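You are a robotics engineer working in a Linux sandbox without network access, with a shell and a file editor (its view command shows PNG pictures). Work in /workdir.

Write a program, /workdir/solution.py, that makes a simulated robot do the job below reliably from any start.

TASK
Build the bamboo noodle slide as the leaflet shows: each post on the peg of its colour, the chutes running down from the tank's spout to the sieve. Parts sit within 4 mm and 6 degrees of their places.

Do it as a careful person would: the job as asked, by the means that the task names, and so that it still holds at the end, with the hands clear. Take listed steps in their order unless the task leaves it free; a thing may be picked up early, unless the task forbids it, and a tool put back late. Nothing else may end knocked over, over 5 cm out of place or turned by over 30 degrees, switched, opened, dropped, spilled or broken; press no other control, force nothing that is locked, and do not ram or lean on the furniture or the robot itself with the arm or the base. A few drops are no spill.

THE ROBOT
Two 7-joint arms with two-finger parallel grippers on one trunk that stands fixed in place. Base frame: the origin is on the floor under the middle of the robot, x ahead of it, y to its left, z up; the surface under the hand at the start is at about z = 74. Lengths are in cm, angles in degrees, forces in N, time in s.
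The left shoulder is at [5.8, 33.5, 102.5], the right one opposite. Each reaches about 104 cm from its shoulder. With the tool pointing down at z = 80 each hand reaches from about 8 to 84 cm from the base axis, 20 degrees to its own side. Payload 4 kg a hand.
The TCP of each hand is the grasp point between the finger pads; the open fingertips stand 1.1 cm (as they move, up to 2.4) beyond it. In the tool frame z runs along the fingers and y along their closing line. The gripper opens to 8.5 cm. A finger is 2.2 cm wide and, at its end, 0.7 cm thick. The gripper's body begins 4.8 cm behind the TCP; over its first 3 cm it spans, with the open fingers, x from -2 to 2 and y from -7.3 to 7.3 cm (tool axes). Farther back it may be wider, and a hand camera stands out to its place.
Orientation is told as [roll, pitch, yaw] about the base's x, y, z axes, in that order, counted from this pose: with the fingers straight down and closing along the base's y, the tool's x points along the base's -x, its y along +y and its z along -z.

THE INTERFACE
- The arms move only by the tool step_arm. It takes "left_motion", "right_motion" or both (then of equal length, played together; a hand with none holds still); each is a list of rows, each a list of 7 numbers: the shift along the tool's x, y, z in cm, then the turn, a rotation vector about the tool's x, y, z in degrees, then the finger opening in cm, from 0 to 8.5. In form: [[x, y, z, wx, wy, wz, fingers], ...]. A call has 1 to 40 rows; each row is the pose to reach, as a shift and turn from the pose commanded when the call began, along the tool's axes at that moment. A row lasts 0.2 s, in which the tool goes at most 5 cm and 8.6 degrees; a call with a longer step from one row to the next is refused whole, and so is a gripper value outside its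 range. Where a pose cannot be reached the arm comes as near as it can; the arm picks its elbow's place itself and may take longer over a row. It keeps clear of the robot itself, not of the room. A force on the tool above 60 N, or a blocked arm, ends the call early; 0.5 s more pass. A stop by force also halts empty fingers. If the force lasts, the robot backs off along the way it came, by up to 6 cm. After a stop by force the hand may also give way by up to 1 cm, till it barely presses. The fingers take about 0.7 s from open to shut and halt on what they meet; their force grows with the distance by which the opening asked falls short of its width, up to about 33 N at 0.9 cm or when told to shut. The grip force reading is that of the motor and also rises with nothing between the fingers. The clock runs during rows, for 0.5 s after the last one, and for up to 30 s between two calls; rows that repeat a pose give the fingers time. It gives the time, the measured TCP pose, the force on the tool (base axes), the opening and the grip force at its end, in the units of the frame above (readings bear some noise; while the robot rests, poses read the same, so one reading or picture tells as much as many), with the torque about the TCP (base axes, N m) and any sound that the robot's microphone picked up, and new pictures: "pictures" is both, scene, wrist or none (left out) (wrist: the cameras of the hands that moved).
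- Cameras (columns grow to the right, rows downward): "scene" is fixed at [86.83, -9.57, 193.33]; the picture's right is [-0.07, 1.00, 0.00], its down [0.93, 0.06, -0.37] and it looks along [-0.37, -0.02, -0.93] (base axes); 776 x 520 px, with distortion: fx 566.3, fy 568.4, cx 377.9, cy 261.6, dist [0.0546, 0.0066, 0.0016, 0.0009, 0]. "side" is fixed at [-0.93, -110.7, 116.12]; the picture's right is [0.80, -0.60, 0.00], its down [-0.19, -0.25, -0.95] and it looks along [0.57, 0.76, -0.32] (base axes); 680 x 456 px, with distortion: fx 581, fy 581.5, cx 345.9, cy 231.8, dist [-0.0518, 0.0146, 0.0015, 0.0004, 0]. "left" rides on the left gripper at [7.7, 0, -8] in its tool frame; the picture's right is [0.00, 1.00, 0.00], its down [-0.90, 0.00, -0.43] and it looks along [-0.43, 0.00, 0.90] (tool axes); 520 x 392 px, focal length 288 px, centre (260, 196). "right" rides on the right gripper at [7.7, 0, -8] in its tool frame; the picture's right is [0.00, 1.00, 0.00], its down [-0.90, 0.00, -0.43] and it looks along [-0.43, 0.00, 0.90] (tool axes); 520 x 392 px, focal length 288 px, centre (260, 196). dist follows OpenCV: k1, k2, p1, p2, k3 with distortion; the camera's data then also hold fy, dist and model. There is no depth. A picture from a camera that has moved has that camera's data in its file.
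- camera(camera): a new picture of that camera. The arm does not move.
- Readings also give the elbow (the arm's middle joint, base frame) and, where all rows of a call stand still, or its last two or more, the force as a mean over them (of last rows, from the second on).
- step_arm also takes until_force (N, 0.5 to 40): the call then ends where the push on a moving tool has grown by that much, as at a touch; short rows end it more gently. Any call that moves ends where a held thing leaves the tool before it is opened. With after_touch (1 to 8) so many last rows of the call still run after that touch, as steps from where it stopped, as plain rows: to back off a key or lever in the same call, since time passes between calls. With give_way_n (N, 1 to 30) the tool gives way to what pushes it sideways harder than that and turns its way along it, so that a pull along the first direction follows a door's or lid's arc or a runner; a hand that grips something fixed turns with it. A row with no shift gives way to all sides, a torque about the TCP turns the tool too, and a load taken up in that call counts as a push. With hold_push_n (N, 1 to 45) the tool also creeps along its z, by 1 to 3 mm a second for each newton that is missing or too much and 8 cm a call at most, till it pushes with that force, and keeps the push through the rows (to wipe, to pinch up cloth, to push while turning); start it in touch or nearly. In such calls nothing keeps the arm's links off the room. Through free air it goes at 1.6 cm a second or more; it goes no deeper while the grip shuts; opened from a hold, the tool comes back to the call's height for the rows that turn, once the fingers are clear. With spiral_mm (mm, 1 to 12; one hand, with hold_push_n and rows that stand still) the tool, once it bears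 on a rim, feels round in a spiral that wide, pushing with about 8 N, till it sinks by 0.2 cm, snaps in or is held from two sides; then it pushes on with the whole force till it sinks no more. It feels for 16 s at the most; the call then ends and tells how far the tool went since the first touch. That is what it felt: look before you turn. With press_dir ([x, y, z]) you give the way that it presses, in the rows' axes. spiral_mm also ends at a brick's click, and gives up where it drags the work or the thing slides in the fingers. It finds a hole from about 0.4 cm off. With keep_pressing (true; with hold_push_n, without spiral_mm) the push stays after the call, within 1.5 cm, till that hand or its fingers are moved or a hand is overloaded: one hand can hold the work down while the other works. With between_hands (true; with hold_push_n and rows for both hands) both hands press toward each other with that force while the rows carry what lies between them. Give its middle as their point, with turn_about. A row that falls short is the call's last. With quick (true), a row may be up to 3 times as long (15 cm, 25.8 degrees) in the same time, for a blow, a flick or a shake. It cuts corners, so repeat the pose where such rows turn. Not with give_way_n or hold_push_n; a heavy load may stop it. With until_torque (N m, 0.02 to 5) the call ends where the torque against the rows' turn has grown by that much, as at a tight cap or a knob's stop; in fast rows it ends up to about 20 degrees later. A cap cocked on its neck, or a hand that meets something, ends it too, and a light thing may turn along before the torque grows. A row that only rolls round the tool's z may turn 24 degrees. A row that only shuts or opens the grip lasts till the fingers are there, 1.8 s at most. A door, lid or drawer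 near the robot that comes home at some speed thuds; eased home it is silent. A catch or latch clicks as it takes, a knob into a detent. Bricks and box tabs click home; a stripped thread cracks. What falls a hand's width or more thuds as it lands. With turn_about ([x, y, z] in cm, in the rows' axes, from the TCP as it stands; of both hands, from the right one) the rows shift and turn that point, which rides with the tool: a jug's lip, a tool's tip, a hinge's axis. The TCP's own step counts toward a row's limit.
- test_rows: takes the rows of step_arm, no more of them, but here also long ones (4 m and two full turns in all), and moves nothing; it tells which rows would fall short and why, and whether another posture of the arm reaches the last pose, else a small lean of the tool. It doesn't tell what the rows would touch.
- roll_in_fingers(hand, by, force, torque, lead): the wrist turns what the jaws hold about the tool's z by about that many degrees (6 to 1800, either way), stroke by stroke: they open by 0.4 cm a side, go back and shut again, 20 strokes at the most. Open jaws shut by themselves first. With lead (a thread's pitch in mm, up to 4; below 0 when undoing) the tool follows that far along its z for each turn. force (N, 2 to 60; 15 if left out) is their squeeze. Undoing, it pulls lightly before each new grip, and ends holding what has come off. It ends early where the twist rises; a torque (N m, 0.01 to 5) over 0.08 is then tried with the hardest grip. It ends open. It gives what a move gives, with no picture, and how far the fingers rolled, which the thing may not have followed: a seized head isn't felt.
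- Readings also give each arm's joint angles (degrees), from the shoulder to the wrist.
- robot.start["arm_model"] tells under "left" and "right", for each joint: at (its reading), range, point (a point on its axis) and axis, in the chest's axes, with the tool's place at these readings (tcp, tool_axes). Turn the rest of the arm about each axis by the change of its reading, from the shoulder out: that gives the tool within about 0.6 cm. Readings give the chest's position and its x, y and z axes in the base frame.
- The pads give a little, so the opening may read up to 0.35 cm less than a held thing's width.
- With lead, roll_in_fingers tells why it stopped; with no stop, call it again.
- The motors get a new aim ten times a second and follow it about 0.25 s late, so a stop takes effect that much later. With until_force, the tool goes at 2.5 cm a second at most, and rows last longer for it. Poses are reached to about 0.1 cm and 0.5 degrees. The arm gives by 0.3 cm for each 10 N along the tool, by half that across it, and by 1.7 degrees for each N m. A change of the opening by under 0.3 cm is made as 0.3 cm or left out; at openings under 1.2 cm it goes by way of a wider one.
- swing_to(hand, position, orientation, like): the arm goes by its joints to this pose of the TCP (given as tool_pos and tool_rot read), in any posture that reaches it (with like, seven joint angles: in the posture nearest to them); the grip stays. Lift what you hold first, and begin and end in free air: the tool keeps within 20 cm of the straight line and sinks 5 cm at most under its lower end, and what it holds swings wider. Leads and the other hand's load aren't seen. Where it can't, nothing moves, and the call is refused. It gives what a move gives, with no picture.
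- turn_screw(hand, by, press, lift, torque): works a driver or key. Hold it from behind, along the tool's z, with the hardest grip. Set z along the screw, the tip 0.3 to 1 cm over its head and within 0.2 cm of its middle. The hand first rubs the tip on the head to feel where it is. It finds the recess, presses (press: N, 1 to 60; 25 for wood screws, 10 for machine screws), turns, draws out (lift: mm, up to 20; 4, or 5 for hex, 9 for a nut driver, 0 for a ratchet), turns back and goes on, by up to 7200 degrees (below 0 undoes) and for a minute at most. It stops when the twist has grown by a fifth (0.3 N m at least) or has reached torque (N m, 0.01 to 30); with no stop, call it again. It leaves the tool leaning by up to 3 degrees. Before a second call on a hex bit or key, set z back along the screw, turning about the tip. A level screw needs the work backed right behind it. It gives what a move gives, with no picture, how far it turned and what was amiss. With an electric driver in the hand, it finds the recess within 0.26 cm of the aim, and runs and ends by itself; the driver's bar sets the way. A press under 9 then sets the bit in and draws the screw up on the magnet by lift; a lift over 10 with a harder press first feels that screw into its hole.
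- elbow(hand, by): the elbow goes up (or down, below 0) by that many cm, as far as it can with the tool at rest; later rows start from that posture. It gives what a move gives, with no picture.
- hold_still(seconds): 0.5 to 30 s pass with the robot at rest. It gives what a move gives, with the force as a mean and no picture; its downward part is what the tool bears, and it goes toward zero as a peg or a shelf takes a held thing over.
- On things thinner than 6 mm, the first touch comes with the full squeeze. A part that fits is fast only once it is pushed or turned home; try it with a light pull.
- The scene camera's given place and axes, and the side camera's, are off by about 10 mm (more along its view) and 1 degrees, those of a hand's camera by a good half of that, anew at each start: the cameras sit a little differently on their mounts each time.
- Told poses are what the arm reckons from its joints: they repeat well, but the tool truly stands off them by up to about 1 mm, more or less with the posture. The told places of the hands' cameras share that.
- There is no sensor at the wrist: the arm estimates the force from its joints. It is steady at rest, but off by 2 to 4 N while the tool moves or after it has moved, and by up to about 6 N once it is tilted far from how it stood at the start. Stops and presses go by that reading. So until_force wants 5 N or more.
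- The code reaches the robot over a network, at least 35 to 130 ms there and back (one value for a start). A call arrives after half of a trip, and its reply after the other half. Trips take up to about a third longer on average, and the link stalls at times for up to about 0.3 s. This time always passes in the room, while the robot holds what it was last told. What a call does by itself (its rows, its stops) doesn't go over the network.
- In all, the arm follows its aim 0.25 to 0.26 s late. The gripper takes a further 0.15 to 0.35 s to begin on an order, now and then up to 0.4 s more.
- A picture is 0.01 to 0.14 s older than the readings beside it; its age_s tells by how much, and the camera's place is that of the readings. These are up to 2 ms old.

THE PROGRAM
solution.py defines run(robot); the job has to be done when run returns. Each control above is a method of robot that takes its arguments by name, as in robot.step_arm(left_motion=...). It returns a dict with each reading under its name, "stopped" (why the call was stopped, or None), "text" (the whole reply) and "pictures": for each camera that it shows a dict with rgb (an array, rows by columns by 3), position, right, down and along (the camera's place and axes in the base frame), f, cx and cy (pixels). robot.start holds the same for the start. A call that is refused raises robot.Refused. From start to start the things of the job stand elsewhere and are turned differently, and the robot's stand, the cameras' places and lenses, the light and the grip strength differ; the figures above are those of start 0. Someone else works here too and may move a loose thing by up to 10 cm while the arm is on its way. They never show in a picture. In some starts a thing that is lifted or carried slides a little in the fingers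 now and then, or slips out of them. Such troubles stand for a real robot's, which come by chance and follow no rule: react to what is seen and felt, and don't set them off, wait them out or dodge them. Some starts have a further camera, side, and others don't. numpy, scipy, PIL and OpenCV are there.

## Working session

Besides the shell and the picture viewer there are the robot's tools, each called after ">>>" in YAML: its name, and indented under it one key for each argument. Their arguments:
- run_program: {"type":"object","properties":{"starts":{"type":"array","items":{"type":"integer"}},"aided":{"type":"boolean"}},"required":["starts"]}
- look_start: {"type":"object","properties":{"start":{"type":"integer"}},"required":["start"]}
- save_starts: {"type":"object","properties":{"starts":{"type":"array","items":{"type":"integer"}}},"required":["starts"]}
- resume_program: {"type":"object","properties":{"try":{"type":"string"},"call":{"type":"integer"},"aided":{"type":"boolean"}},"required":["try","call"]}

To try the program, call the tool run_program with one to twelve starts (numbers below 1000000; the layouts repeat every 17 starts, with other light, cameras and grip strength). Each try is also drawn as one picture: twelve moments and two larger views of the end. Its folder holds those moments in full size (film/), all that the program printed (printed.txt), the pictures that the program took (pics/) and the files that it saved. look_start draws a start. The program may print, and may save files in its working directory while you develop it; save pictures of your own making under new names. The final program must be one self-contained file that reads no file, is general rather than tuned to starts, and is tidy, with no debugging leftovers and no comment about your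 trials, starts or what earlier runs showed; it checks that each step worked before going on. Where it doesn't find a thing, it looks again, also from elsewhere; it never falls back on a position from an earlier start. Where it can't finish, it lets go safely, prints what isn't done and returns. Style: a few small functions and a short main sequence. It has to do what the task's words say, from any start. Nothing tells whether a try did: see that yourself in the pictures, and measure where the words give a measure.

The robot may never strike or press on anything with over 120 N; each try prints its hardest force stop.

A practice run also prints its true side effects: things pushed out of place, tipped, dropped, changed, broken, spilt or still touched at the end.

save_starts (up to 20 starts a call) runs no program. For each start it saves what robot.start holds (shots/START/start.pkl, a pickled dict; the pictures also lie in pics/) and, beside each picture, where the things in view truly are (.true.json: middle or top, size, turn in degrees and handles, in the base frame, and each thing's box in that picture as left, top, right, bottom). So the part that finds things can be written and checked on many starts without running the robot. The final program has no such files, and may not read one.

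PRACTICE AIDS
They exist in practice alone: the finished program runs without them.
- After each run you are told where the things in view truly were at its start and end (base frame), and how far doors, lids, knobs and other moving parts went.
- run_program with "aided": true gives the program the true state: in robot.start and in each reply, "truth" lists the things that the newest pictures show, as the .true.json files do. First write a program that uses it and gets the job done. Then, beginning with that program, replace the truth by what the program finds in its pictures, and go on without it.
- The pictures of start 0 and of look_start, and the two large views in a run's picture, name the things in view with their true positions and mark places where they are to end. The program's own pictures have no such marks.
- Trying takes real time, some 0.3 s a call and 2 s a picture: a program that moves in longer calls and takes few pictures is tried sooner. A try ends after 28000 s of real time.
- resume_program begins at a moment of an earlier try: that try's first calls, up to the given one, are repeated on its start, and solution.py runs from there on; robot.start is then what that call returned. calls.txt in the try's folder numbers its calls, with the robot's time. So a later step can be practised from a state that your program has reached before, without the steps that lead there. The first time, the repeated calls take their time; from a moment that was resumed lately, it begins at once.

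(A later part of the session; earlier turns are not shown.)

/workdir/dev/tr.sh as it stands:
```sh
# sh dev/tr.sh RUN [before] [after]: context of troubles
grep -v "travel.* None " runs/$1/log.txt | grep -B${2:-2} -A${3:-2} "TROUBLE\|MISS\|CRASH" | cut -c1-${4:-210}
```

```bash
cd /workdir; sh dev/tr.sh 026_start32 6 3 230 | head -150
```

```text
[91 230s] measure #18 0.48 [ 0.02 -0.18 -0.   -0.   -0.    0.  ] red post [56.11 -7.07 77.3 ] yaw -180.0 tilt 0.0 
[93 235s] grasp None 2.42 2.38 42.2 [ 0.   -0.02 -0.   -0.1  -0.   -0.17]
[96 241s] load #19 0.22 [-0.16  0.07 -0.13  0.04  0.71  0.  ] 2.42 red post [ 43.34 -38.01  82.46] yaw 179.5 tilt 0.7 
[96 241s] site #20 0.45 [-0.02 -0.02  0.   -0.   -0.    0.06] base [ 52.49 -28.92  75.71] yaw -90.5 tilt 0.0 
[98 245s] touch True 1.52 [0.4 0.4 1. ] [ 0.06  0.02  1.52 -0.19  0.14 -0.  ]
[99 247s] press 1.52 [-1.9  0.9 12.3] [ 0.07  0.03  1.52 -0.39  0.04 -0.  ]
[99 247s] MISS (0, 0)
[102 250s] load #21 0.21 [-0.03 -0.   -0.05 -0.1   0.11  0.  ] 2.42 red post [ 43.31 -37.96  82.35] yaw 179.5 tilt 0.3 
[102 250s] site #22 0.47 [ 0.05 -0.02  0.   -0.   -0.   -0.  ] base [ 52.54 -28.94  75.71] yaw -90.5 tilt 0.0 
[104 255s] touch True -0.15 [ 0.8 -2.5  0.8] [-0.06 -0.21 -0.15 -0.59  0.35 -0.11]
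--
[151 369s] grasp None 4.17 4.16 41.9 [-0.   -0.09 -0.    0.31 -0.04 -0.08]
[155 382s] load #37 0.54 [ 0.08  0.11  0.03 -1.73  1.   -0.21] 4.17 chute [ 36.77 -36.37  85.46] yaw 89.2 tilt 2.1 
[155 382s] site #38 0.35 [ 0.17 -0.09  0.    0.    0.   -0.19] base [ 52.63 -28.96  75.71] yaw -90.6 tilt 0.0 
[155 382s] support #39 0.33 [-0.01  0.01 -0.    0.   -0.    0.  ] red post [ 43.36 -38.02  78.1 ] yaw 179.4 tilt 0.0 
[155 382s] support #40 0.51 [ 0.02 -0.01  0.    0.    0.    0.  ] red post [ 43.57 -26.99  77.93] yaw 134.4 tilt 1.3 
[157 387s] touch True 0.95 [ 0.2  2.2 -1.3] [ 0.03 -0.03  0.95 -0.29  0.08  0.01]
[157 387s] MISS (0, 0)
[160 393s] load #41 0.52 [-0.09  0.04 -0.11  0.57  3.09 -0.02] 4.17 chute [ 50.35 -36.54  85.38] yaw 88.7 tilt 3.0 
[160 393s] site #42 0.39 [-0.1  -0.02  0.    0.   -0.    0.06] base [ 52.53 -28.98  75.71] yaw -90.5 tilt 0.0 
[160 393s] support #43 0.44 [ 0.05  0.03 -0.   -0.    0.    0.  ] red post [ 43.32 -38.02  78.1 ] yaw 179.5 tilt 0.0 
[160 393s] support #44 0.47 [-0.11  0.    0.    0.    0.    0.  ] red post [ 43.36 -27.02  77.93] yaw 134.4 tilt 1.3 
[162 400s] touch True 1.0 [2.  0.9 0.3] [ 0.08  0.02  1.   -0.01 -0.26  0.16]
[162 400s] MISS (0, 0)
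[165 404s] load #45 0.5 [ 0.08 -0.03 -0.07 -2.69  0.59  0.06] 4.13 chute [ 37.79 -35.7   85.51] yaw 89.6 tilt 2.8 
[165 404s] site #46 0.3 [ 0.14 -0.   -0.    0.    0.   -0.35] base [ 52.7  -29.03  75.71] yaw -90.9 tilt 0.0 
[165 404s] support #47 0.39 [-0.05  0.   -0.   -0.   -0.    0.  ] red post [ 43.38 -38.02  78.1 ] yaw 179.1 tilt 0.0 
[165 404s] support #48 0.52 [ 0.03 -0.01  0.   -0.   -0.   -0.  ] red post [ 43.57 -27.03  77.93] yaw 134.1 tilt 1.3 
[167 409s] touch True 1.01 [ 1.3 -0.9 -1.1] [-0.07 -0.05  1.01  0.19  0.14  0.2 ]
[167 409s] MISS (0.19, 90)
[170 413s] load #49 0.5 [-0.   -0.02 -0.04 -1.55  0.25 -0.08] 4.13 chute [ 37.85 -35.81  85.51] yaw 88.9 tilt 1.5 
[170 413s] site #50 0.31 [-0.04 -0.01 -0.    0.    0.    0.05] base [ 52.65 -29.03  75.71] yaw -90.8 tilt 0.0 
[170 413s] support #51 0.35 [ 0.01 -0.   -0.    0.   -0.   -0.  ] red post [ 43.35 -38.03  78.1 ] yaw 179.2 tilt 0.0 
--
[201 474s] plan 11 right 0.4 blue post [62.92  5.55 81.1 ] yaw -180.0 tilt 0.0 [ 62.79   5.42  85.29  10.61 -10.6  225.02] [ 60.71 -34.84  86.09 -15.     0.14  89.47] False
[203 478s] measure #66 0.37 [-0.08 -0.11  0.    0.   -0.   -0.  ] blue post [62.84  5.44 81.1 ] yaw -180.0 tilt 0.0 
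[205 483s] grasp None 2.31 2.38 41.4 [ 0.    0.04 -0.02  0.07 -0.21 -0.01]
[208 490s] load #67 0.34 [ -1.41  -0.01   0.48   1.1  -26.01  -0.09] 2.31 blue post [ 60.67 -29.41  85.49] yaw 41.8 tilt 25.9 
[208 490s] site #68 0.47 [-0.    0.04  0.    0.    0.    0.05] base [ 52.52 -28.94  75.71] yaw -90.5 tilt 0.0 
[210 496s] touch True 2.08 [ 4.3  1.6 -1.8] [ 0.22 -0.08  2.08 -0.39 -0.37  0.08]
[210 496s] MISS (0, 0)
[214 508s] load #69 0.35 [ 0.89  0.04 -0.87 -0.85 24.65 -0.39] 2.31 blue post [ 60.9  -32.51  87.68] yaw -138.0 tilt 24.7 
[214 508s] site #70 0.37 [-0.24 -0.15 -0.   -0.   -0.   -0.41] base [ 52.32 -29.03  75.71] yaw -90.9 tilt 0.0 
[216 514s] touch True -0.07 [-0.5  0.   0.1] [-0.02 -0.07 -0.07  0.03 -0.01 -0.06]
--
[256 595s] placed #86 14 0.6 [ 0.03  0.03  0.   -0.   -0.    0.05] [0.03 0.03 0.  ] chute [ 60.6  -29.56  89.67] yaw -90.9 tilt 0.0 
[256 595s] STEP 15
[256 595s] plan 15 right 0.0 tank [47.43  9.4  78.8 ] yaw -89.9 tilt 0.0 [ 47.43  10.22  81.76   0.     0.   270.1 ] [ 60.84 -16.96  97.56  -0.    -0.   267.92] False
[258 600s] measure #87 0.66 [ 0.07 -0.05 -0.   -0.   -0.   -0.12] tank [47.49  9.35 78.8 ] yaw -90.0 tilt 0.0 
[260 605s] grasp None 5.63 5.78 41.2 [-0.    0.    0.01 -0.1  -0.   -0.32]
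[262 611s] travel right [ 60.85 -19.46 100.95] stopped in row 12 (right hand): the held thing left the tool; the commanded pose is now the measured one [ 1.11 -9.58  4.34 -0.2   0.   -0.66] [ 13.3  43.  -21.4  60.4  14.5  78.8  56
[262 611s] TROUBLE 15 the right hand was stopped on its way
[268 625s] search 0.29 tank [60.44 -0.86 78.46] yaw 1.5 tilt 90.1 
[295 685s] gone 0.06 chute [ 53.2  -39.52  85.87] yaw 179.2 tilt 0.0
[295 685s] gone #88 chute [ 53.2  -39.52  85.87] yaw 179.2 tilt 0.0 
[295 685s] search 0.43 chute [ 48.85 -44.64  77.26] yaw 174.8 tilt 85.9 
[295 685s] search 0.16 tank [60.15 -0.77 78.57] yaw 5.2 tilt 90.5 
[295 685s] plan 9 right 6.2 chute [ 48.85 -44.64  77.23] yaw 174.8 tilt 85.9 [ 57.63 -49.16  78.04  50.36  -6.52  79.78] [ 58.11 -60.06  81.06 -35.03  -3.49  88.74] True
[298 722s] measure #89 0.59 [-0.01 -0.13  0.    0.38 -0.03  0.02] chute [ 48.85 -44.77  77.22] yaw 174.9 tilt 86.3 
[300 727s] grasp None 0.35 0.4 37.2 [-0.06 -0.03 -0.06 -0.09 -0.27 -0.05]
[302 731s] travel right [ 58.17 -60.    83.53] stopped in row 9 (right hand): the held thing left the tool; the commanded pose is now the measured one [ -0.35  -9.59  -7.52 -77.6    2.79   5.48] [-39.   53.9  -2.7  61.6 -34.5  88.
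[302 731s] TROUBLE 15 the right hand was stopped on its way
[308 743s] search 0.51 chute [ 48.76 -43.45  78.17] yaw -171.8 tilt 6.2 
[308 743s] search 0.02 tank [ 38.58 -32.86  77.57] yaw 107.1 tilt 3.3 
[335 800s] search 0.29 tank [60.41 -0.77 78.48] yaw 2.1 tilt 90.1 
--
[344 833s] load #91 0.5 [-0.04  0.   -0.03 -0.74 -1.28  0.19] 4.17 chute [ 48.85 -60.98  79.84] yaw 179.8 tilt 1.7 
[346 837s] down [ 0.12  0.    0.02  0.06  0.25 -0.02]
[349 840s] plan 9 right 0.0 chute [ 49.   -61.    77.27] yaw -180.0 tilt 0.0 [ 50.53 -61.    79.65  -0.     0.   180.03] [ 54.73 -39.57  88.25  -0.    -0.   179.05] False
[351 842s] measure #92 0.6 [ 0.02  0.03  0.   -0.   -0.    0.11] chute [ 49.02 -60.97  77.27] yaw -179.9 tilt 0.0 
[353 846s] grasp None 4.17 4.16 41.7 [ 0.05 -0.02  0.01 -0.   -0.1   0.33]
[355 850s] travel right [ 50.68 -46.47  91.64] stopped in row 7 (right hand): the held thing left the tool; the commanded pose is now the measured one [-2.71  4.49  5.52  0.2  -0.   -0.49] [-28.2  38.2 -12.   89.1   9.4  53.7  12.
[355 850s] TROUBLE 9 the right hand was stopped on its way
[361 869s] gone 0.09 chute [ 43.18 -32.38  82.07] yaw 89.3 tilt 0.0
[361 869s] gone #93 chute [ 43.18 -32.38  82.07] yaw 89.3 tilt 0.0 
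[361 869s] search 0.54 chute [ 41.98 -32.15  82.52] yaw 82.4 tilt 11.9 
--
[402 976s] load #99 0.37 [-0.07 -0.04 -0.05 -0.5   0.05  0.06] 4.17 chute [ 43.28 -32.51  82.08] yaw 89.6 tilt 0.6 
[402 976s] legs [ 0.09  0.04 -0.01  0.07  0.04  0.04]
[405 980s] placed #100 8 0.39 [ 0.    0.11  0.    0.   -0.   -0.18] [0.   0.11 0.  ] chute [ 43.22 -32.44  82.07] yaw 89.3 tilt 0.0 
[405 980s] plan 9 right 10.0 chute [ 51.05 -52.87  76.68] yaw -169.7 tilt 79.0 [ 45.84 -55.38  78.19   0.    -0.   100.31] [ 52.57 -59.46  78.19  -0.     0.   270.  ] True
[407 995s] measure #101 0.25 [ 0.04 -0.04 -0.   -0.    0.   -0.35] chute [ 51.11 -52.91  76.68] yaw -170.0 tilt 79.0 
[408 998s] grasp stopped in row 10 (right hand): the force on the tool changed by as much as was asked; the commanded pose now lies on the row's line, as far along as the tool got 4.3 2.46 0.1 [-0.11  0.35 -1.59  0.41 -0.03  0.26]
[410 1000s] TROUBLE 9 the fingers missed the chute
[416 1016s] search 0.37 chute [ 51.   -52.62  76.62] yaw -171.7 tilt 80.0 
[416 1016s] plan 9 right 9.5 chute [ 51.   -52.62  76.68] yaw -171.7 tilt 79.0 [ 45.7  -54.95  78.19  -0.     0.    98.28] [ 62.03 -65.85  78.19  -0.     0.   225.  ] True
[418 1032s] measure #102 0.26 [-0.01  0.   -0.   -0.    0.    0.22] chute [ 50.98 -52.63  76.68] yaw -171.5 tilt 79.0 
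[419 1035s] grasp stopped in row 9 (right hand): the force on the tool changed by as much as was asked; the commanded pose now lies on the row's line, as far along as the tool got 4.27 2.46 0.1 [-0.04  0.06 -1.78 -0.13  0.18 -0.1 
[421 1037s] TROUBLE 9 the fingers missed the chute
[427 1049s] search 0.3 chute [ 50.97 -52.47  76.62] yaw -172.6 tilt 80.5 
[427 1049s] plan 9 right 11.3 chute [ 50.97 -52.47  76.68] yaw -172.6 tilt 79.0 [ 56.55 -53.3   78.19  -0.     0.    97.38] [ 54.25 -58.07  78.19  -0.     0.   225.  ] True
[429 1067s] measure #103 0.27 [ 0.11 -0.    0.   -0.    0.   -0.42] chute [ 51.1  -52.47  76.68] yaw -173.0 tilt 79.0 
--
[456 1125s] grasp None 4.17 4.16 41.9 [-0.02 -0.04  0.06 -0.1  -0.    0.11]
[460 1135s] load #108 0.56 [ 0.03 -0.04 -0.05  0.13 -0.24  0.06] 4.17 chute [ 49.1  -46.4   89.25] yaw 179.5 tilt 0.4 
[460 1135s] site #109 0.38 [-0.09  0.07 -0.   -0.   -0.   -0.18] base [ 52.35 -28.92  75.71] yaw -90.9 tilt 0.0 
[460 1135s] support #110 0.45 [-0.01  0.   -0.   -0.    0.   -0.  ] yellow post [ 58.59 -39.54  80.  ] yaw 179.1 tilt 0.0 
[460 1135s] support #111 0.47 [-0.04 -0.05 -0.    0.    0.   -0.  ] yellow post [ 47.5  -39.38  80.  ] yaw 134.1 tilt 0.0 
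[462 1142s] touch True 1.4 [ 0.   1.6 -2.4] [-0.02 -0.2   1.4  -0.16  0.05 -0.39]
[462 1142s] MISS (0, 0)
[465 1145s] load #112 0.59 [ 0.08 -0.   -0.11 -0.62  1.38  0.28] 4.17 chute [ 49.25 -46.44  89.33] yaw 178.6 tilt 1.2 
[465 1145s] site #113 0.37 [ 0.01 -0.   -0.   -0.   -0.   -0.15] base [ 52.39 -28.92  75.71] yaw -91.1 tilt 0.0 
[465 1145s] support #114 0.4 [-0.   -0.02 -0.   -0.   -0.   -0.  ] yellow post [ 58.6  -39.58  80.  ] yaw 178.9 tilt 0.0 
--
[518 1270s] load #132 0.55 [  0.3   -0.03   0.86   0.06 -15.83   0.52] 1.15 spout [ 53.77 -21.09  94.74] yaw 27.2 tilt 103.8 
[518 1270s] site #133 0.32 [-0.04  0.1   0.   -0.    0.   -0.08] base [ 52.3  -28.85  75.71] yaw -90.8 tilt 0.0 
[518 1270s] support #134 0.26 [0.1  0.06 0.   0.   0.   0.03] tank [ 60.79 -17.57  94.6 ] yaw -92.0 tilt 0.0 
[521 1278s] slide #135 0.1 0.55 [-1.3 -0.1  0.4] [ 0.04  0.1   0.24 -0.25 -0.18 -0.1 ] spout [ 60.67 -22.27  94.26] yaw -2.5 tilt 89.8 
[523 1280s] slide #136 0.6 0.5 [-0.5 -2.3  2.5] [-0.03  0.44  0.24 -0.   -0.08 -0.29] spout [ 60.59 -21.92  94.26] yaw -2.3 tilt 90.0 
[525 1281s] slide #137 0.9 0.5 [-0.2 -4.4  4.8] [-0.09  0.71  0.17 -0.03 -0.16 -0.14] spout [ 60.54 -21.65  94.19] yaw -2.2 tilt 90.0 
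[525 1281s] MISS (0, 0)
[526 1283s] TROUBLE 17 the spout cannot be placed in this grip
[529 1293s] load #138 0.54 [ 0.16 -0.09 -0.13 -0.01 -0.73  0.2 ] 1.19 spout [47.1  -1.18 78.04] yaw 91.9 tilt 91.0 
[531 1297s] down [ 0.07 -0.   -0.04  0.08 -0.19  0.2 ]
[534 1300s] plan 17 right 1.0 spout [47.14 -0.98 75.39] yaw 89.0 tilt 90.0 [ 48.94  -1.02  77.64   0.33  15.   179.04] [ 60.55 -24.15  96.27  14.99  -0.53  87.99] False
[537 1313s] measure #139 0.59 [ 0.03 -0.08  0.   -0.    0.   -0.54] spout [47.17 -1.06 75.39] yaw 88.5 tilt 90.0 
[539 1317s] grasp None 1.15 1.2 42.0 [-0.03 -0.01 -0.06 -0.31  0.01 -0.01]
[542 1325s] load #140 0.58 [-0.13 -0.16 -0.   -0.01  2.41 -0.49] 1.15 spout [ 67.6  -20.98  95.19] yaw -6.0 tilt 87.4 
[542 1325s] site #141 0.19 [ 0.05 -0.08  0.   -0.   -0.    0.21] base [ 52.37 -28.96  75.71] yaw -90.6 tilt 0.0 
[542 1325s] TROUBLE 17 the base is not where it was
[544 1333s] load #142 0.47 [ 0.04  0.06  0.03 -0.03  0.22 -0.08] 1.15 spout [47.1  -1.03 77.8 ] yaw 89.7 tilt 89.8 
[546 1337s] down [ 0.05  0.02 -0.01  0.1   0.17  0.06]
[555 1360s] follow 0.34 [ 0.1  -0.12  0.    0.   -0.   -0.09]
[555 1360s] gone 0.07 chute [ 60.61 -29.53  89.67] yaw -91.0 tilt 0.0
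[555 1360s] gone #143 chute [ 60.61 -29.53  89.67] yaw -91.0 tilt 0.0 
[562 1386s] search 0.42 chute [ 56.7  -28.23  78.36] yaw -90.7 tilt 29.4 
[562 1386s] TROUBLE 17 the chute cannot be reached
[568 1414s] search 0.45 chute [ 56.73 -28.26  78.41] yaw -90.7 tilt 29.4 
[568 1414s] TROUBLE 14 the chute cannot be reached
[574 1443s] search 0.45 chute [ 56.7  -28.22  78.38] yaw -90.7 tilt 29.7 
[574 1443s] TROUBLE 14 the chute cannot be reached
[580 1471s] search 0.39 chute [ 56.72 -28.21  78.37] yaw -90.8 tilt 29.3 
[580 1471s] TROUBLE 14 the chute cannot be reached
[586 1500s] search 0.39 chute [ 56.72 -28.21  78.36] yaw -90.8 tilt 29.3 
[586 1500s] TROUBLE 14 the chute cannot be reached
[592 1526s] search 0.45 chute [ 56.72 -28.25  78.36] yaw -90.7 tilt 29.4 
[592 1526s] TROUBLE 14 the chute cannot be reached
[598 1554s] search 0.42 chute [ 56.71 -28.25  78.34] yaw -90.7 tilt 29.5 
[598 1554s] TROUBLE 14 the chute cannot be reached
[604 1581s] search 0.4 chute [ 56.69 -28.26  78.42] yaw -90.7 tilt 29.5 
[604 1581s] TROUBLE 14 the chute cannot be reached
[610 1609s] search 0.41 chute [ 56.72 -28.22  78.34] yaw -90.8 tilt 29.4 
[610 1609s] TROUBLE 14 the chute cannot be reached
[616 1638s] search 0.42 chute [ 56.73 -28.26  78.37] yaw -90.6 tilt 29.3 
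[616 1638s] TROUBLE 14 the chute cannot be reached
[622 1664s] search 0.42 chute [ 56.72 -28.24  78.35] yaw -90.7 tilt 29.4 
[622 1664s] TROUBLE 14 the chute cannot be reached
[628 1692s] search 0.43 chute [ 56.72 -28.26  78.34] yaw -90.8 tilt 29.4 
[628 1692s] TROUBLE 14 the chute cannot be reached
[629 1713s] cpu 458.705609325
```

View /workdir/runs/026_start32/film.png

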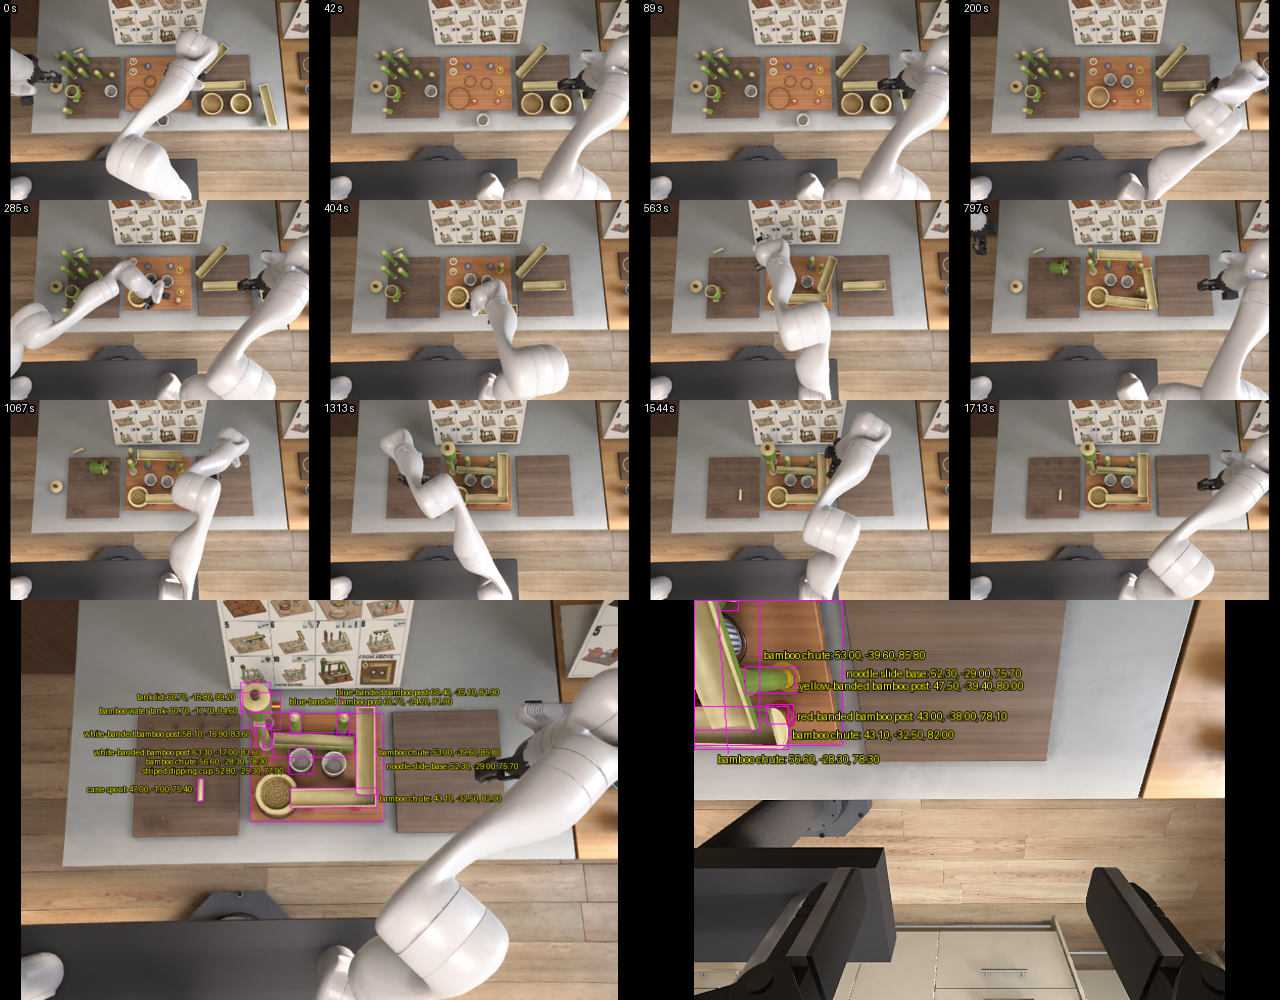

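```bash
cd /workdir && awk -F'[[ ]' '$2>=240 && $2<=300' runs/026_start32/log.txt | cut -c1-260; echo; awk -F'[[ ]' '$2>=500 && $2<=556' runs/026_start32/log.txt | cut -c1-260; ls runs/026_start32 runs/026_start32/film
```

```text
[240 562s] touch True -0.03 [-0.2  1.2 -1. ] [ 0.07  0.03 -0.03  0.23 -0.03 -0.12]
[243 565s] placed #79 13 0.33 [ 0.03  0.01 -0.    0.   -0.   -0.  ] [ 0.03  0.01 -0.  ] white post [ 58.13 -16.86  83.6 ] yaw 164.4 tilt 0.0 
[243 565s] STEP 14
[243 565s] plan 14 right 0.0 chute [ 49.75 -59.6   77.27] yaw 90.0 tilt 0.0 [ 49.75 -61.13  79.65   0.    -0.    90.04] [ 60.57 -28.02  92.05  -0.    -0.   269.37] False
[244 571s] travel right [ 49.75 -61.13  84.15] None [-0.17  0.06 -0.2   0.2  -0.1  -0.26] [-18.1  41.8  24.5  87.9 -19.5  54.5 -41.3]
[245 571s] measure #80 0.62 [ 0.01 -0.03  0.    0.    0.   -0.01] chute [ 49.76 -59.63  77.27] yaw 90.0 tilt 0.0 
[247 576s] grasp None 4.17 4.16 42.4 [-0.05  0.04 -0.03  0.3  -0.1  -0.27]
[249 585s] travel right [ 53.59 -31.98  95.48] None [-0.08 -0.02 -0.14 -0.3  -0.1   0.14] [-13.8  29.2 -22.6  87.4  11.2  65.7  78.7]
[250 585s] load #81 0.55 [ 0.04 -0.05 -0.09 -0.96  0.25 -0.22] 4.17 chute [ 53.69 -33.46  93.29] yaw -90.6 tilt 1.0 
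[250 585s] site #82 0.32 [ 0.06 -0.01 -0.    0.   -0.   -0.1 ] base [ 52.39 -29.02  75.71] yaw -90.7 tilt 0.0 
[250 585s] support #83 0.55 [-0.01  0.   -0.    0.    0.    0.  ] blue post [ 60.66 -24.12  81.9 ] yaw 164.3 tilt 0.0 
[250 585s] support #84 0.54 [-0.06 -0.05  0.    0.   -0.   -0.  ] blue post [ 60.48 -35.19  81.9 ] yaw -135.7 tilt 0.0 
[251 589s] travel right [ 60.6  -28.05  94.19] None [ 0.02  0.05  0.03 -0.14  0.36  0.21] [ -6.2  39.2 -20.8  72.2  13.4  71.4  74.3]
[252 591s] touch True 0.09 [-1.3  1.6  0.8] [ 0.02 -0.04  0.09  0.15  0.24 -0.2 ]
[253 591s] load #85 0.57 [ 0.01  0.06  0.01  0.14 -0.01 -0.09] 4.17 chute [ 60.63 -29.6   89.74] yaw -91.1 tilt 0.4 
[253 591s] legs [ 0.06 -0.01  0.09  0.03 -0.01  0.06]
[256 595s] placed #86 14 0.6 [ 0.03  0.03  0.   -0.   -0.    0.05] [0.03 0.03 0.  ] chute [ 60.6  -29.56  89.67] yaw -90.9 tilt 0.0 
[256 595s] STEP 15
[256 595s] plan 15 right 0.0 tank [47.43  9.4  78.8 ] yaw -89.9 tilt 0.0 [ 47.43  10.22  81.76   0.     0.   270.1 ] [ 60.84 -16.96  97.56  -0.    -0.   267.92] False
[257 600s] travel right [47.43 10.22 86.26] None [ 0.15  0.07 -0.08 -0.1  -0.   -0.2 ] [ 36.7  49.7 -19.8  66.7  16.4  66.1  33.6]
[258 600s] measure #87 0.66 [ 0.07 -0.05 -0.   -0.   -0.   -0.12] tank [47.49  9.35 78.8 ] yaw -90.0 tilt 0.0 
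[260 605s] grasp None 5.63 5.78 41.2 [-0.    0.    0.01 -0.1  -0.   -0.32]
[262 611s] travel right [ 60.85 -19.46 100.95] stopped in row 12 (right hand): the held thing left the tool; the commanded pose is now the measured one [ 1.11 -9.58  4.34 -0.2   0.   -0.66] [ 13.3  43.  -21.4  60.4  14.5  78.8  56.8]
[262 611s] TROUBLE 15 the right hand was stopped on its way
[263 613s] travel right [61.98 -6.76 96.53] None [-0.02 -0.02  0.07  0.05  0.09 -0.09] [ 17.5  45.1 -15.3  55.4   9.2  77.5  30.1]
[265 617s] travel right [49.44 -2.06 98.84] None [-0.02  0.01 -0.04  0.06  0.08 -0.1 ] [ 26.1  34.7 -29.1  74.8  29.5  76.1  81.7]
[267 625s] travel right [ 53.01 -22.31  98.84] None [ 0.11  0.01  0.01 -0.14 -0.03  0.18] [  22.5   21.5   22.9   93.5  -21.6   61.5 -112.2]
[268 625s] search 0.29 tank [60.44 -0.86 78.46] yaw 1.5 tilt 90.1 
[269 641s] travel right [ 45.49  -7.   107.41] None [-0.06 -0.01  0.04  0.3  -0.29  0.13] [ 12.5  19.1 -18.4  80.8  -6.   74.7  61.5]
[271 644s] travel right [ 59.13 -31.99 107.41] None [-0.05 -0.06  0.04 -0.3  -0.   -0.  ] [-12.4  32.4 -10.9  59.4  -8.   89.5  93.3]
[273 647s] travel right [ 41.17 -45.76 107.41] None [ 0.02  0.03 -0.04  0.1   0.39 -0.01] [-36.1  13.3  -7.8  87.8 -10.3  85.3 119.8]
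[275 649s] travel right [ 52.   -56.25 107.41] None [-0.05 -0.04  0.11  0.   -0.19 -0.15] [-36.4  34.9  -6.   54.7  -8.1  97.8 120.7]
[277 655s] travel right [ 45.75 -65.59 107.41] None [-0.02  0.03 -0.04 -0.3  -0.    0.  ] [ -7.7  24.9  40.4  75.7  -6.6  75.4 -44.8]
[279 658s] travel right [ 63.08 -46.04 107.41] None [0.02 0.04 0.11 0.2  0.1  0.08] [  8.9  40.   36.7  49.8  -9.7  91.3 -70.9]
[281 661s] travel right [ 47.65 -26.81 107.41] None [ 0.02  0.   -0.04  0.1   0.1   0.08] [ 45.   19.5  39.1  82.8   1.5  83.5 -97.6]
[283 665s] travel right [ 42. -62. 108.] None [-0.06  0.02  0.03 -0.3   0.1  -0.  ] [-49.1  22.  -15.5  73.8   5.5  85.1  34.2]
[284 669s] travel left [ 65.1   31.21 107.41] None [ 0.    0.07 -0.04  0.2  -0.    0.1 ] [ -2.5  41.9   8.5  41.5 -19.6  98.7  96.4]
[286 672s] travel left [ 38.12  15.51 107.41] None [ 0.01  0.02  0.11 -0.2   0.1  -0.02] [ 17.6   4.2  -0.1  98.7 -13.3  73.3  75.7]
[288 674s] travel left [ 56.02   3.31 107.41] None [-0.01 -0.01 -0.01 -0.2  -0.    0.  ] [ 24.7  33.8   1.2  56.1 -13.   84.8  66.9]
[290 680s] travel left [ 45.77  -0.98 107.41] None [-0.08  0.02 -0.01  0.1  -0.19  0.15] [  63.4   41.7   45.6   49.3  -16.7  104.5 -117.8]
[292 683s] travel left [ 56.93  14.87 107.41] None [ 0.09 -0.08  0.02  0.1   0.19 -0.25] [ 44.7  40.4  45.3  51.7 -14.2  98.7 -99.1]
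[294 685s] travel left [ 40.75  30.82 107.41] None [ 0.01 -0.01 -0.08  0.   -0.1  -0.12] [ 60.6   9.1  54.   96.3   6.2  80.2 -98.1]
[295 685s] gone 0.06 chute [ 53.2  -39.52  85.87] yaw 179.2 tilt 0.0
[295 685s] gone #88 chute [ 53.2  -39.52  85.87] yaw 179.2 tilt 0.0 
[295 685s] search 0.43 chute [ 48.85 -44.64  77.26] yaw 174.8 tilt 85.9 
[295 685s] search 0.16 tank [60.15 -0.77 78.57] yaw 5.2 tilt 90.5 
[295 685s] plan 9 right 6.2 chute [ 48.85 -44.64  77.23] yaw 174.8 tilt 85.9 [ 57.63 -49.16  78.04  50.36  -6.52  79.78] [ 58.11 -60.06  81.06 -35.03  -3.49  88.74] True
[296 716s] travel left [ 42.  62. 108.] None [-0.09 -0.06  0.01  0.1   0.2   0.1 ] [-35.2  20.7   6.   74.6  -2.3  84.7  41.2]
[297 722s] travel right [ 57.19 -52.62  80.89] None [ 0.14  0.08  0.14  0.25 -0.26 -0.32] [-43.1  68.   -2.4  56.8 -37.2  89.4 -46.2]
[298 722s] measure #89 0.59 [-0.01 -0.13  0.    0.38 -0.03  0.02] chute [ 48.85 -44.77  77.22] yaw 174.9 tilt 86.3 
[300 727s] grasp None 0.35 0.4 37.2 [-0.06 -0.03 -0.06 -0.09 -0.27 -0.05]

[500 1229s] measure #126 0.83 [ 0.08 -0.02  0.    0.    0.   -0.01] lid [51.55 20.29 75.29] yaw -180.0 tilt 0.0 
[502 1233s] grasp None 1.78 1.78 41.7 [-0.11  0.02 -0.   -0.19  0.1  -0.05]
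[504 1241s] travel right [ 56.43 -14.71 105.17] None [-0.02 -0.01  0.01  0.1  -0.1   0.14] [ 17.3  22.   -8.8  80.2  10.7  64.7 -29.4]
[505 1241s] load #127 0.42 [-0.1  -0.05 -0.01  0.09 -0.1   0.05] 1.75 lid [ 56.78 -14.63 102.26] yaw 179.2 tilt 0.2 
[505 1241s] site #128 0.38 [-0.01  0.04 -0.    0.   -0.   -0.03] base [ 52.35 -28.97  75.71] yaw -90.7 tilt 0.0 
[505 1241s] support #129 0.57 [-0.01 -0.01 -0.    0.   -0.   -0.23] tank [ 60.72 -17.73  94.6 ] yaw -92.0 tilt 0.0 
[506 1243s] travel right [ 60.41 -16.99 103.99] None [ 0.03  0.01 -0.03  0.1   0.2   0.06] [ 14.   25.9  -8.1  76.3  10.2  63.9 -24.9]
[507 1246s] touch True -0.12 [-0.9  0.4 -2. ] [ 0.04  0.04 -0.12 -0.   -0.2  -0.03]
[510 1249s] placed #130 16 0.65 [ 0.06 -0.03 -0.   -0.    0.   -0.  ] [ 0.06 -0.03 -0.  ] lid [ 60.81 -16.94  99.29] yaw 179.3 tilt 0.0 
[510 1249s] STEP 17
[510 1249s] plan 17 left 2.8 spout [69.77 10.61 74.57] yaw -157.7 tilt 90.0 [ 69.99  10.06  76.82 -13.89  -5.66 112.26] [ 59.41 -23.07  95.97 -16.68 -28.73  84.  ] False
[511 1253s] travel right [ 42. -62. 108.] None [-0.14  0.18  0.16 -0.3  -0.1  -0.3 ] [-35.8  21.2   5.1  74.1  -2.   85.1  41.1]
[512 1259s] travel left [69.55 11.13 81.17] None [-0.02 -0.01  0.06 -0.2  -0.05 -0.04] [ 25.4  57.3  27.   63.9 -41.1  59.8  76.8]
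[513 1259s] measure #131 0.7 [-0.06  0.03  0.   -0.    0.   -0.18] spout [69.71 10.64 74.57] yaw -157.9 tilt 90.0 
[515 1263s] grasp None 1.15 1.2 41.3 [-0.04  0.08 -0.05  0.21  0.01 -0.2 ]
[517 1270s] travel left [ 52.43 -21.85  97.21] None [ 0.1  -0.04  0.08  0.16 -0.06  0.1 ] [ 75.9  43.5  40.1  73.6 -23.6  39.4  57.9]
[518 1270s] load #132 0.55 [  0.3   -0.03   0.86   0.06 -15.83   0.52] 1.15 spout [ 53.77 -21.09  94.74] yaw 27.2 tilt 103.8 
[518 1270s] site #133 0.32 [-0.04  0.1   0.   -0.    0.   -0.08] base [ 52.3  -28.85  75.71] yaw -90.8 tilt 0.0 
[518 1270s] support #134 0.26 [0.1  0.06 0.   0.   0.   0.03] tank [ 60.79 -17.57  94.6 ] yaw -92.0 tilt 0.0 
[519 1275s] travel left [ 59.12 -24.99  96.5 ] None [ 0.02  0.01  0.04 -0.31  0.08  0.04] [ 55.4  44.9  18.8  70.7 -37.6  27.7  80.8]
[521 1278s] slide #135 0.1 0.55 [-1.3 -0.1  0.4] [ 0.04  0.1   0.24 -0.25 -0.18 -0.1 ] spout [ 60.67 -22.27  94.26] yaw -2.5 tilt 89.8 
[523 1280s] slide #136 0.6 0.5 [-0.5 -2.3  2.5] [-0.03  0.44  0.24 -0.   -0.08 -0.29] spout [ 60.59 -21.92  94.26] yaw -2.3 tilt 90.0 
[525 1281s] slide #137 0.9 0.5 [-0.2 -4.4  4.8] [-0.09  0.71  0.17 -0.03 -0.16 -0.14] spout [ 60.54 -21.65  94.19] yaw -2.2 tilt 90.0 
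[525 1281s] MISS (0, 0)
[526 1283s] TROUBLE 17 the spout cannot be placed in this grip
[527 1290s] travel left [46.99 -2.46 80.35] None [-0.05  0.16  0.07  0.3  -0.31  0.13] [ 96.1  73.7  69.9  86.2 -28.6  53.8 -28.5]
[529 1293s] load #138 0.54 [ 0.16 -0.09 -0.13 -0.01 -0.73  0.2 ] 1.19 spout [47.1  -1.18 78.04] yaw 91.9 tilt 91.0 
[531 1297s] down [ 0.07 -0.   -0.04  0.08 -0.19  0.2 ]
[534 1300s] plan 17 right 1.0 spout [47.14 -0.98 75.39] yaw 89.0 tilt 90.0 [ 48.94  -1.02  77.64   0.33  15.   179.04] [ 60.55 -24.15  96.27  14.99  -0.53  87.99] False
[535 1307s] travel left [ 42.  62. 108.] None [-0.3  -0.06  0.15  0.2  -0.    0.4 ] [ -7.6  25.9  51.4  75.3 -20.1  88.2  57.2]
[536 1313s] travel right [50.1  -1.04 81.99] None [ 0.   -0.03  0.03  0.18 -0.   -0.  ] [ 27.7  53.9  -7.8  66.2  -2.   72.7 -33.2]
[537 1313s] measure #139 0.59 [ 0.03 -0.08  0.   -0.    0.   -0.54] spout [47.17 -1.06 75.39] yaw 88.5 tilt 90.0 
[539 1317s] grasp None 1.15 1.2 42.0 [-0.03 -0.01 -0.06 -0.31  0.01 -0.01]
[541 1325s] travel right [ 67.46 -22.88  97.53] None [ 0.06 -0.05 -0.02  0.2  -0.02 -0.02] [  3.5  45.3   3.7  53.1 -17.6  81.1 -90.2]
[542 1325s] load #140 0.58 [-0.13 -0.16 -0.   -0.01  2.41 -0.49] 1.15 spout [ 67.6  -20.98  95.19] yaw -6.0 tilt 87.4 
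[542 1325s] site #141 0.19 [ 0.05 -0.08  0.   -0.   -0.    0.21] base [ 52.37 -28.96  75.71] yaw -90.6 tilt 0.0 
[542 1325s] TROUBLE 17 the base is not where it was
[543 1333s] travel right [48.96 -1.15 80.14] None [-0.05 -0.04  0.02 -0.01  0.01 -0.  ] [ 26.9  55.8  -9.   66.9  -2.3  72.2 -32.4]
[544 1333s] load #142 0.47 [ 0.04  0.06  0.03 -0.03  0.22 -0.08] 1.15 spout [47.1  -1.03 77.8 ] yaw 89.7 tilt 89.8 
[546 1337s] down [ 0.05  0.02 -0.01  0.1   0.17  0.06]
[550 1346s] travel right [ 64.91 -33.44  98.55] None [ 0.05  0.04  0.07  0.15 -0.16 -0.14] [ -2.9  53.6  -1.5  34.2  -2.5 104.2 -18.4]
[552 1352s] travel right [ 45.59 -17.23  98.55] None [-0.06 -0.08  0.03 -0.09 -0.05  0.3 ] [  6.1  23.1 -34.4  95.1  26.8  69.8  70.8]
[554 1360s] travel right [ 42.02 -37.48  98.55] None [ 0.02 -0.01 -0.01 -0.12  0.29  0.02] [  -5.9    6.1   11.4  113.6  -14.5   54.2 -115. ]
[555 1360s] follow 0.34 [ 0.1  -0.12  0.    0.   -0.   -0.09]
[555 1360s] gone 0.07 chute [ 60.61 -29.53  89.67] yaw -91.0 tilt 0.0
[555 1360s] gone #143 chute [ 60.61 -29.53  89.67] yaw -91.0 tilt 0.0 
[556 1373s] travel right [ 50.33 -38.15  98.84] None [ 0.   -0.02  0.01 -0.09 -0.2  -0.04] [  -5.    16.7   11.3   99.4  -15.9   58.3 -116.7]
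runs/026_start32:
calls.txt
film
film.png
log.txt
pics
printed.txt
replies.txt
snaps.pkl
solution.py
states.pkl

runs/026_start32/film:
00_0s.png
01_42s.png
02_89s.png
03_200s.png
04_285s.png
05_404s.png
06_563s.png
07_797s.png
08_1067s.png
09_1313s.png
10_1544s.png
11_1713s.png
```

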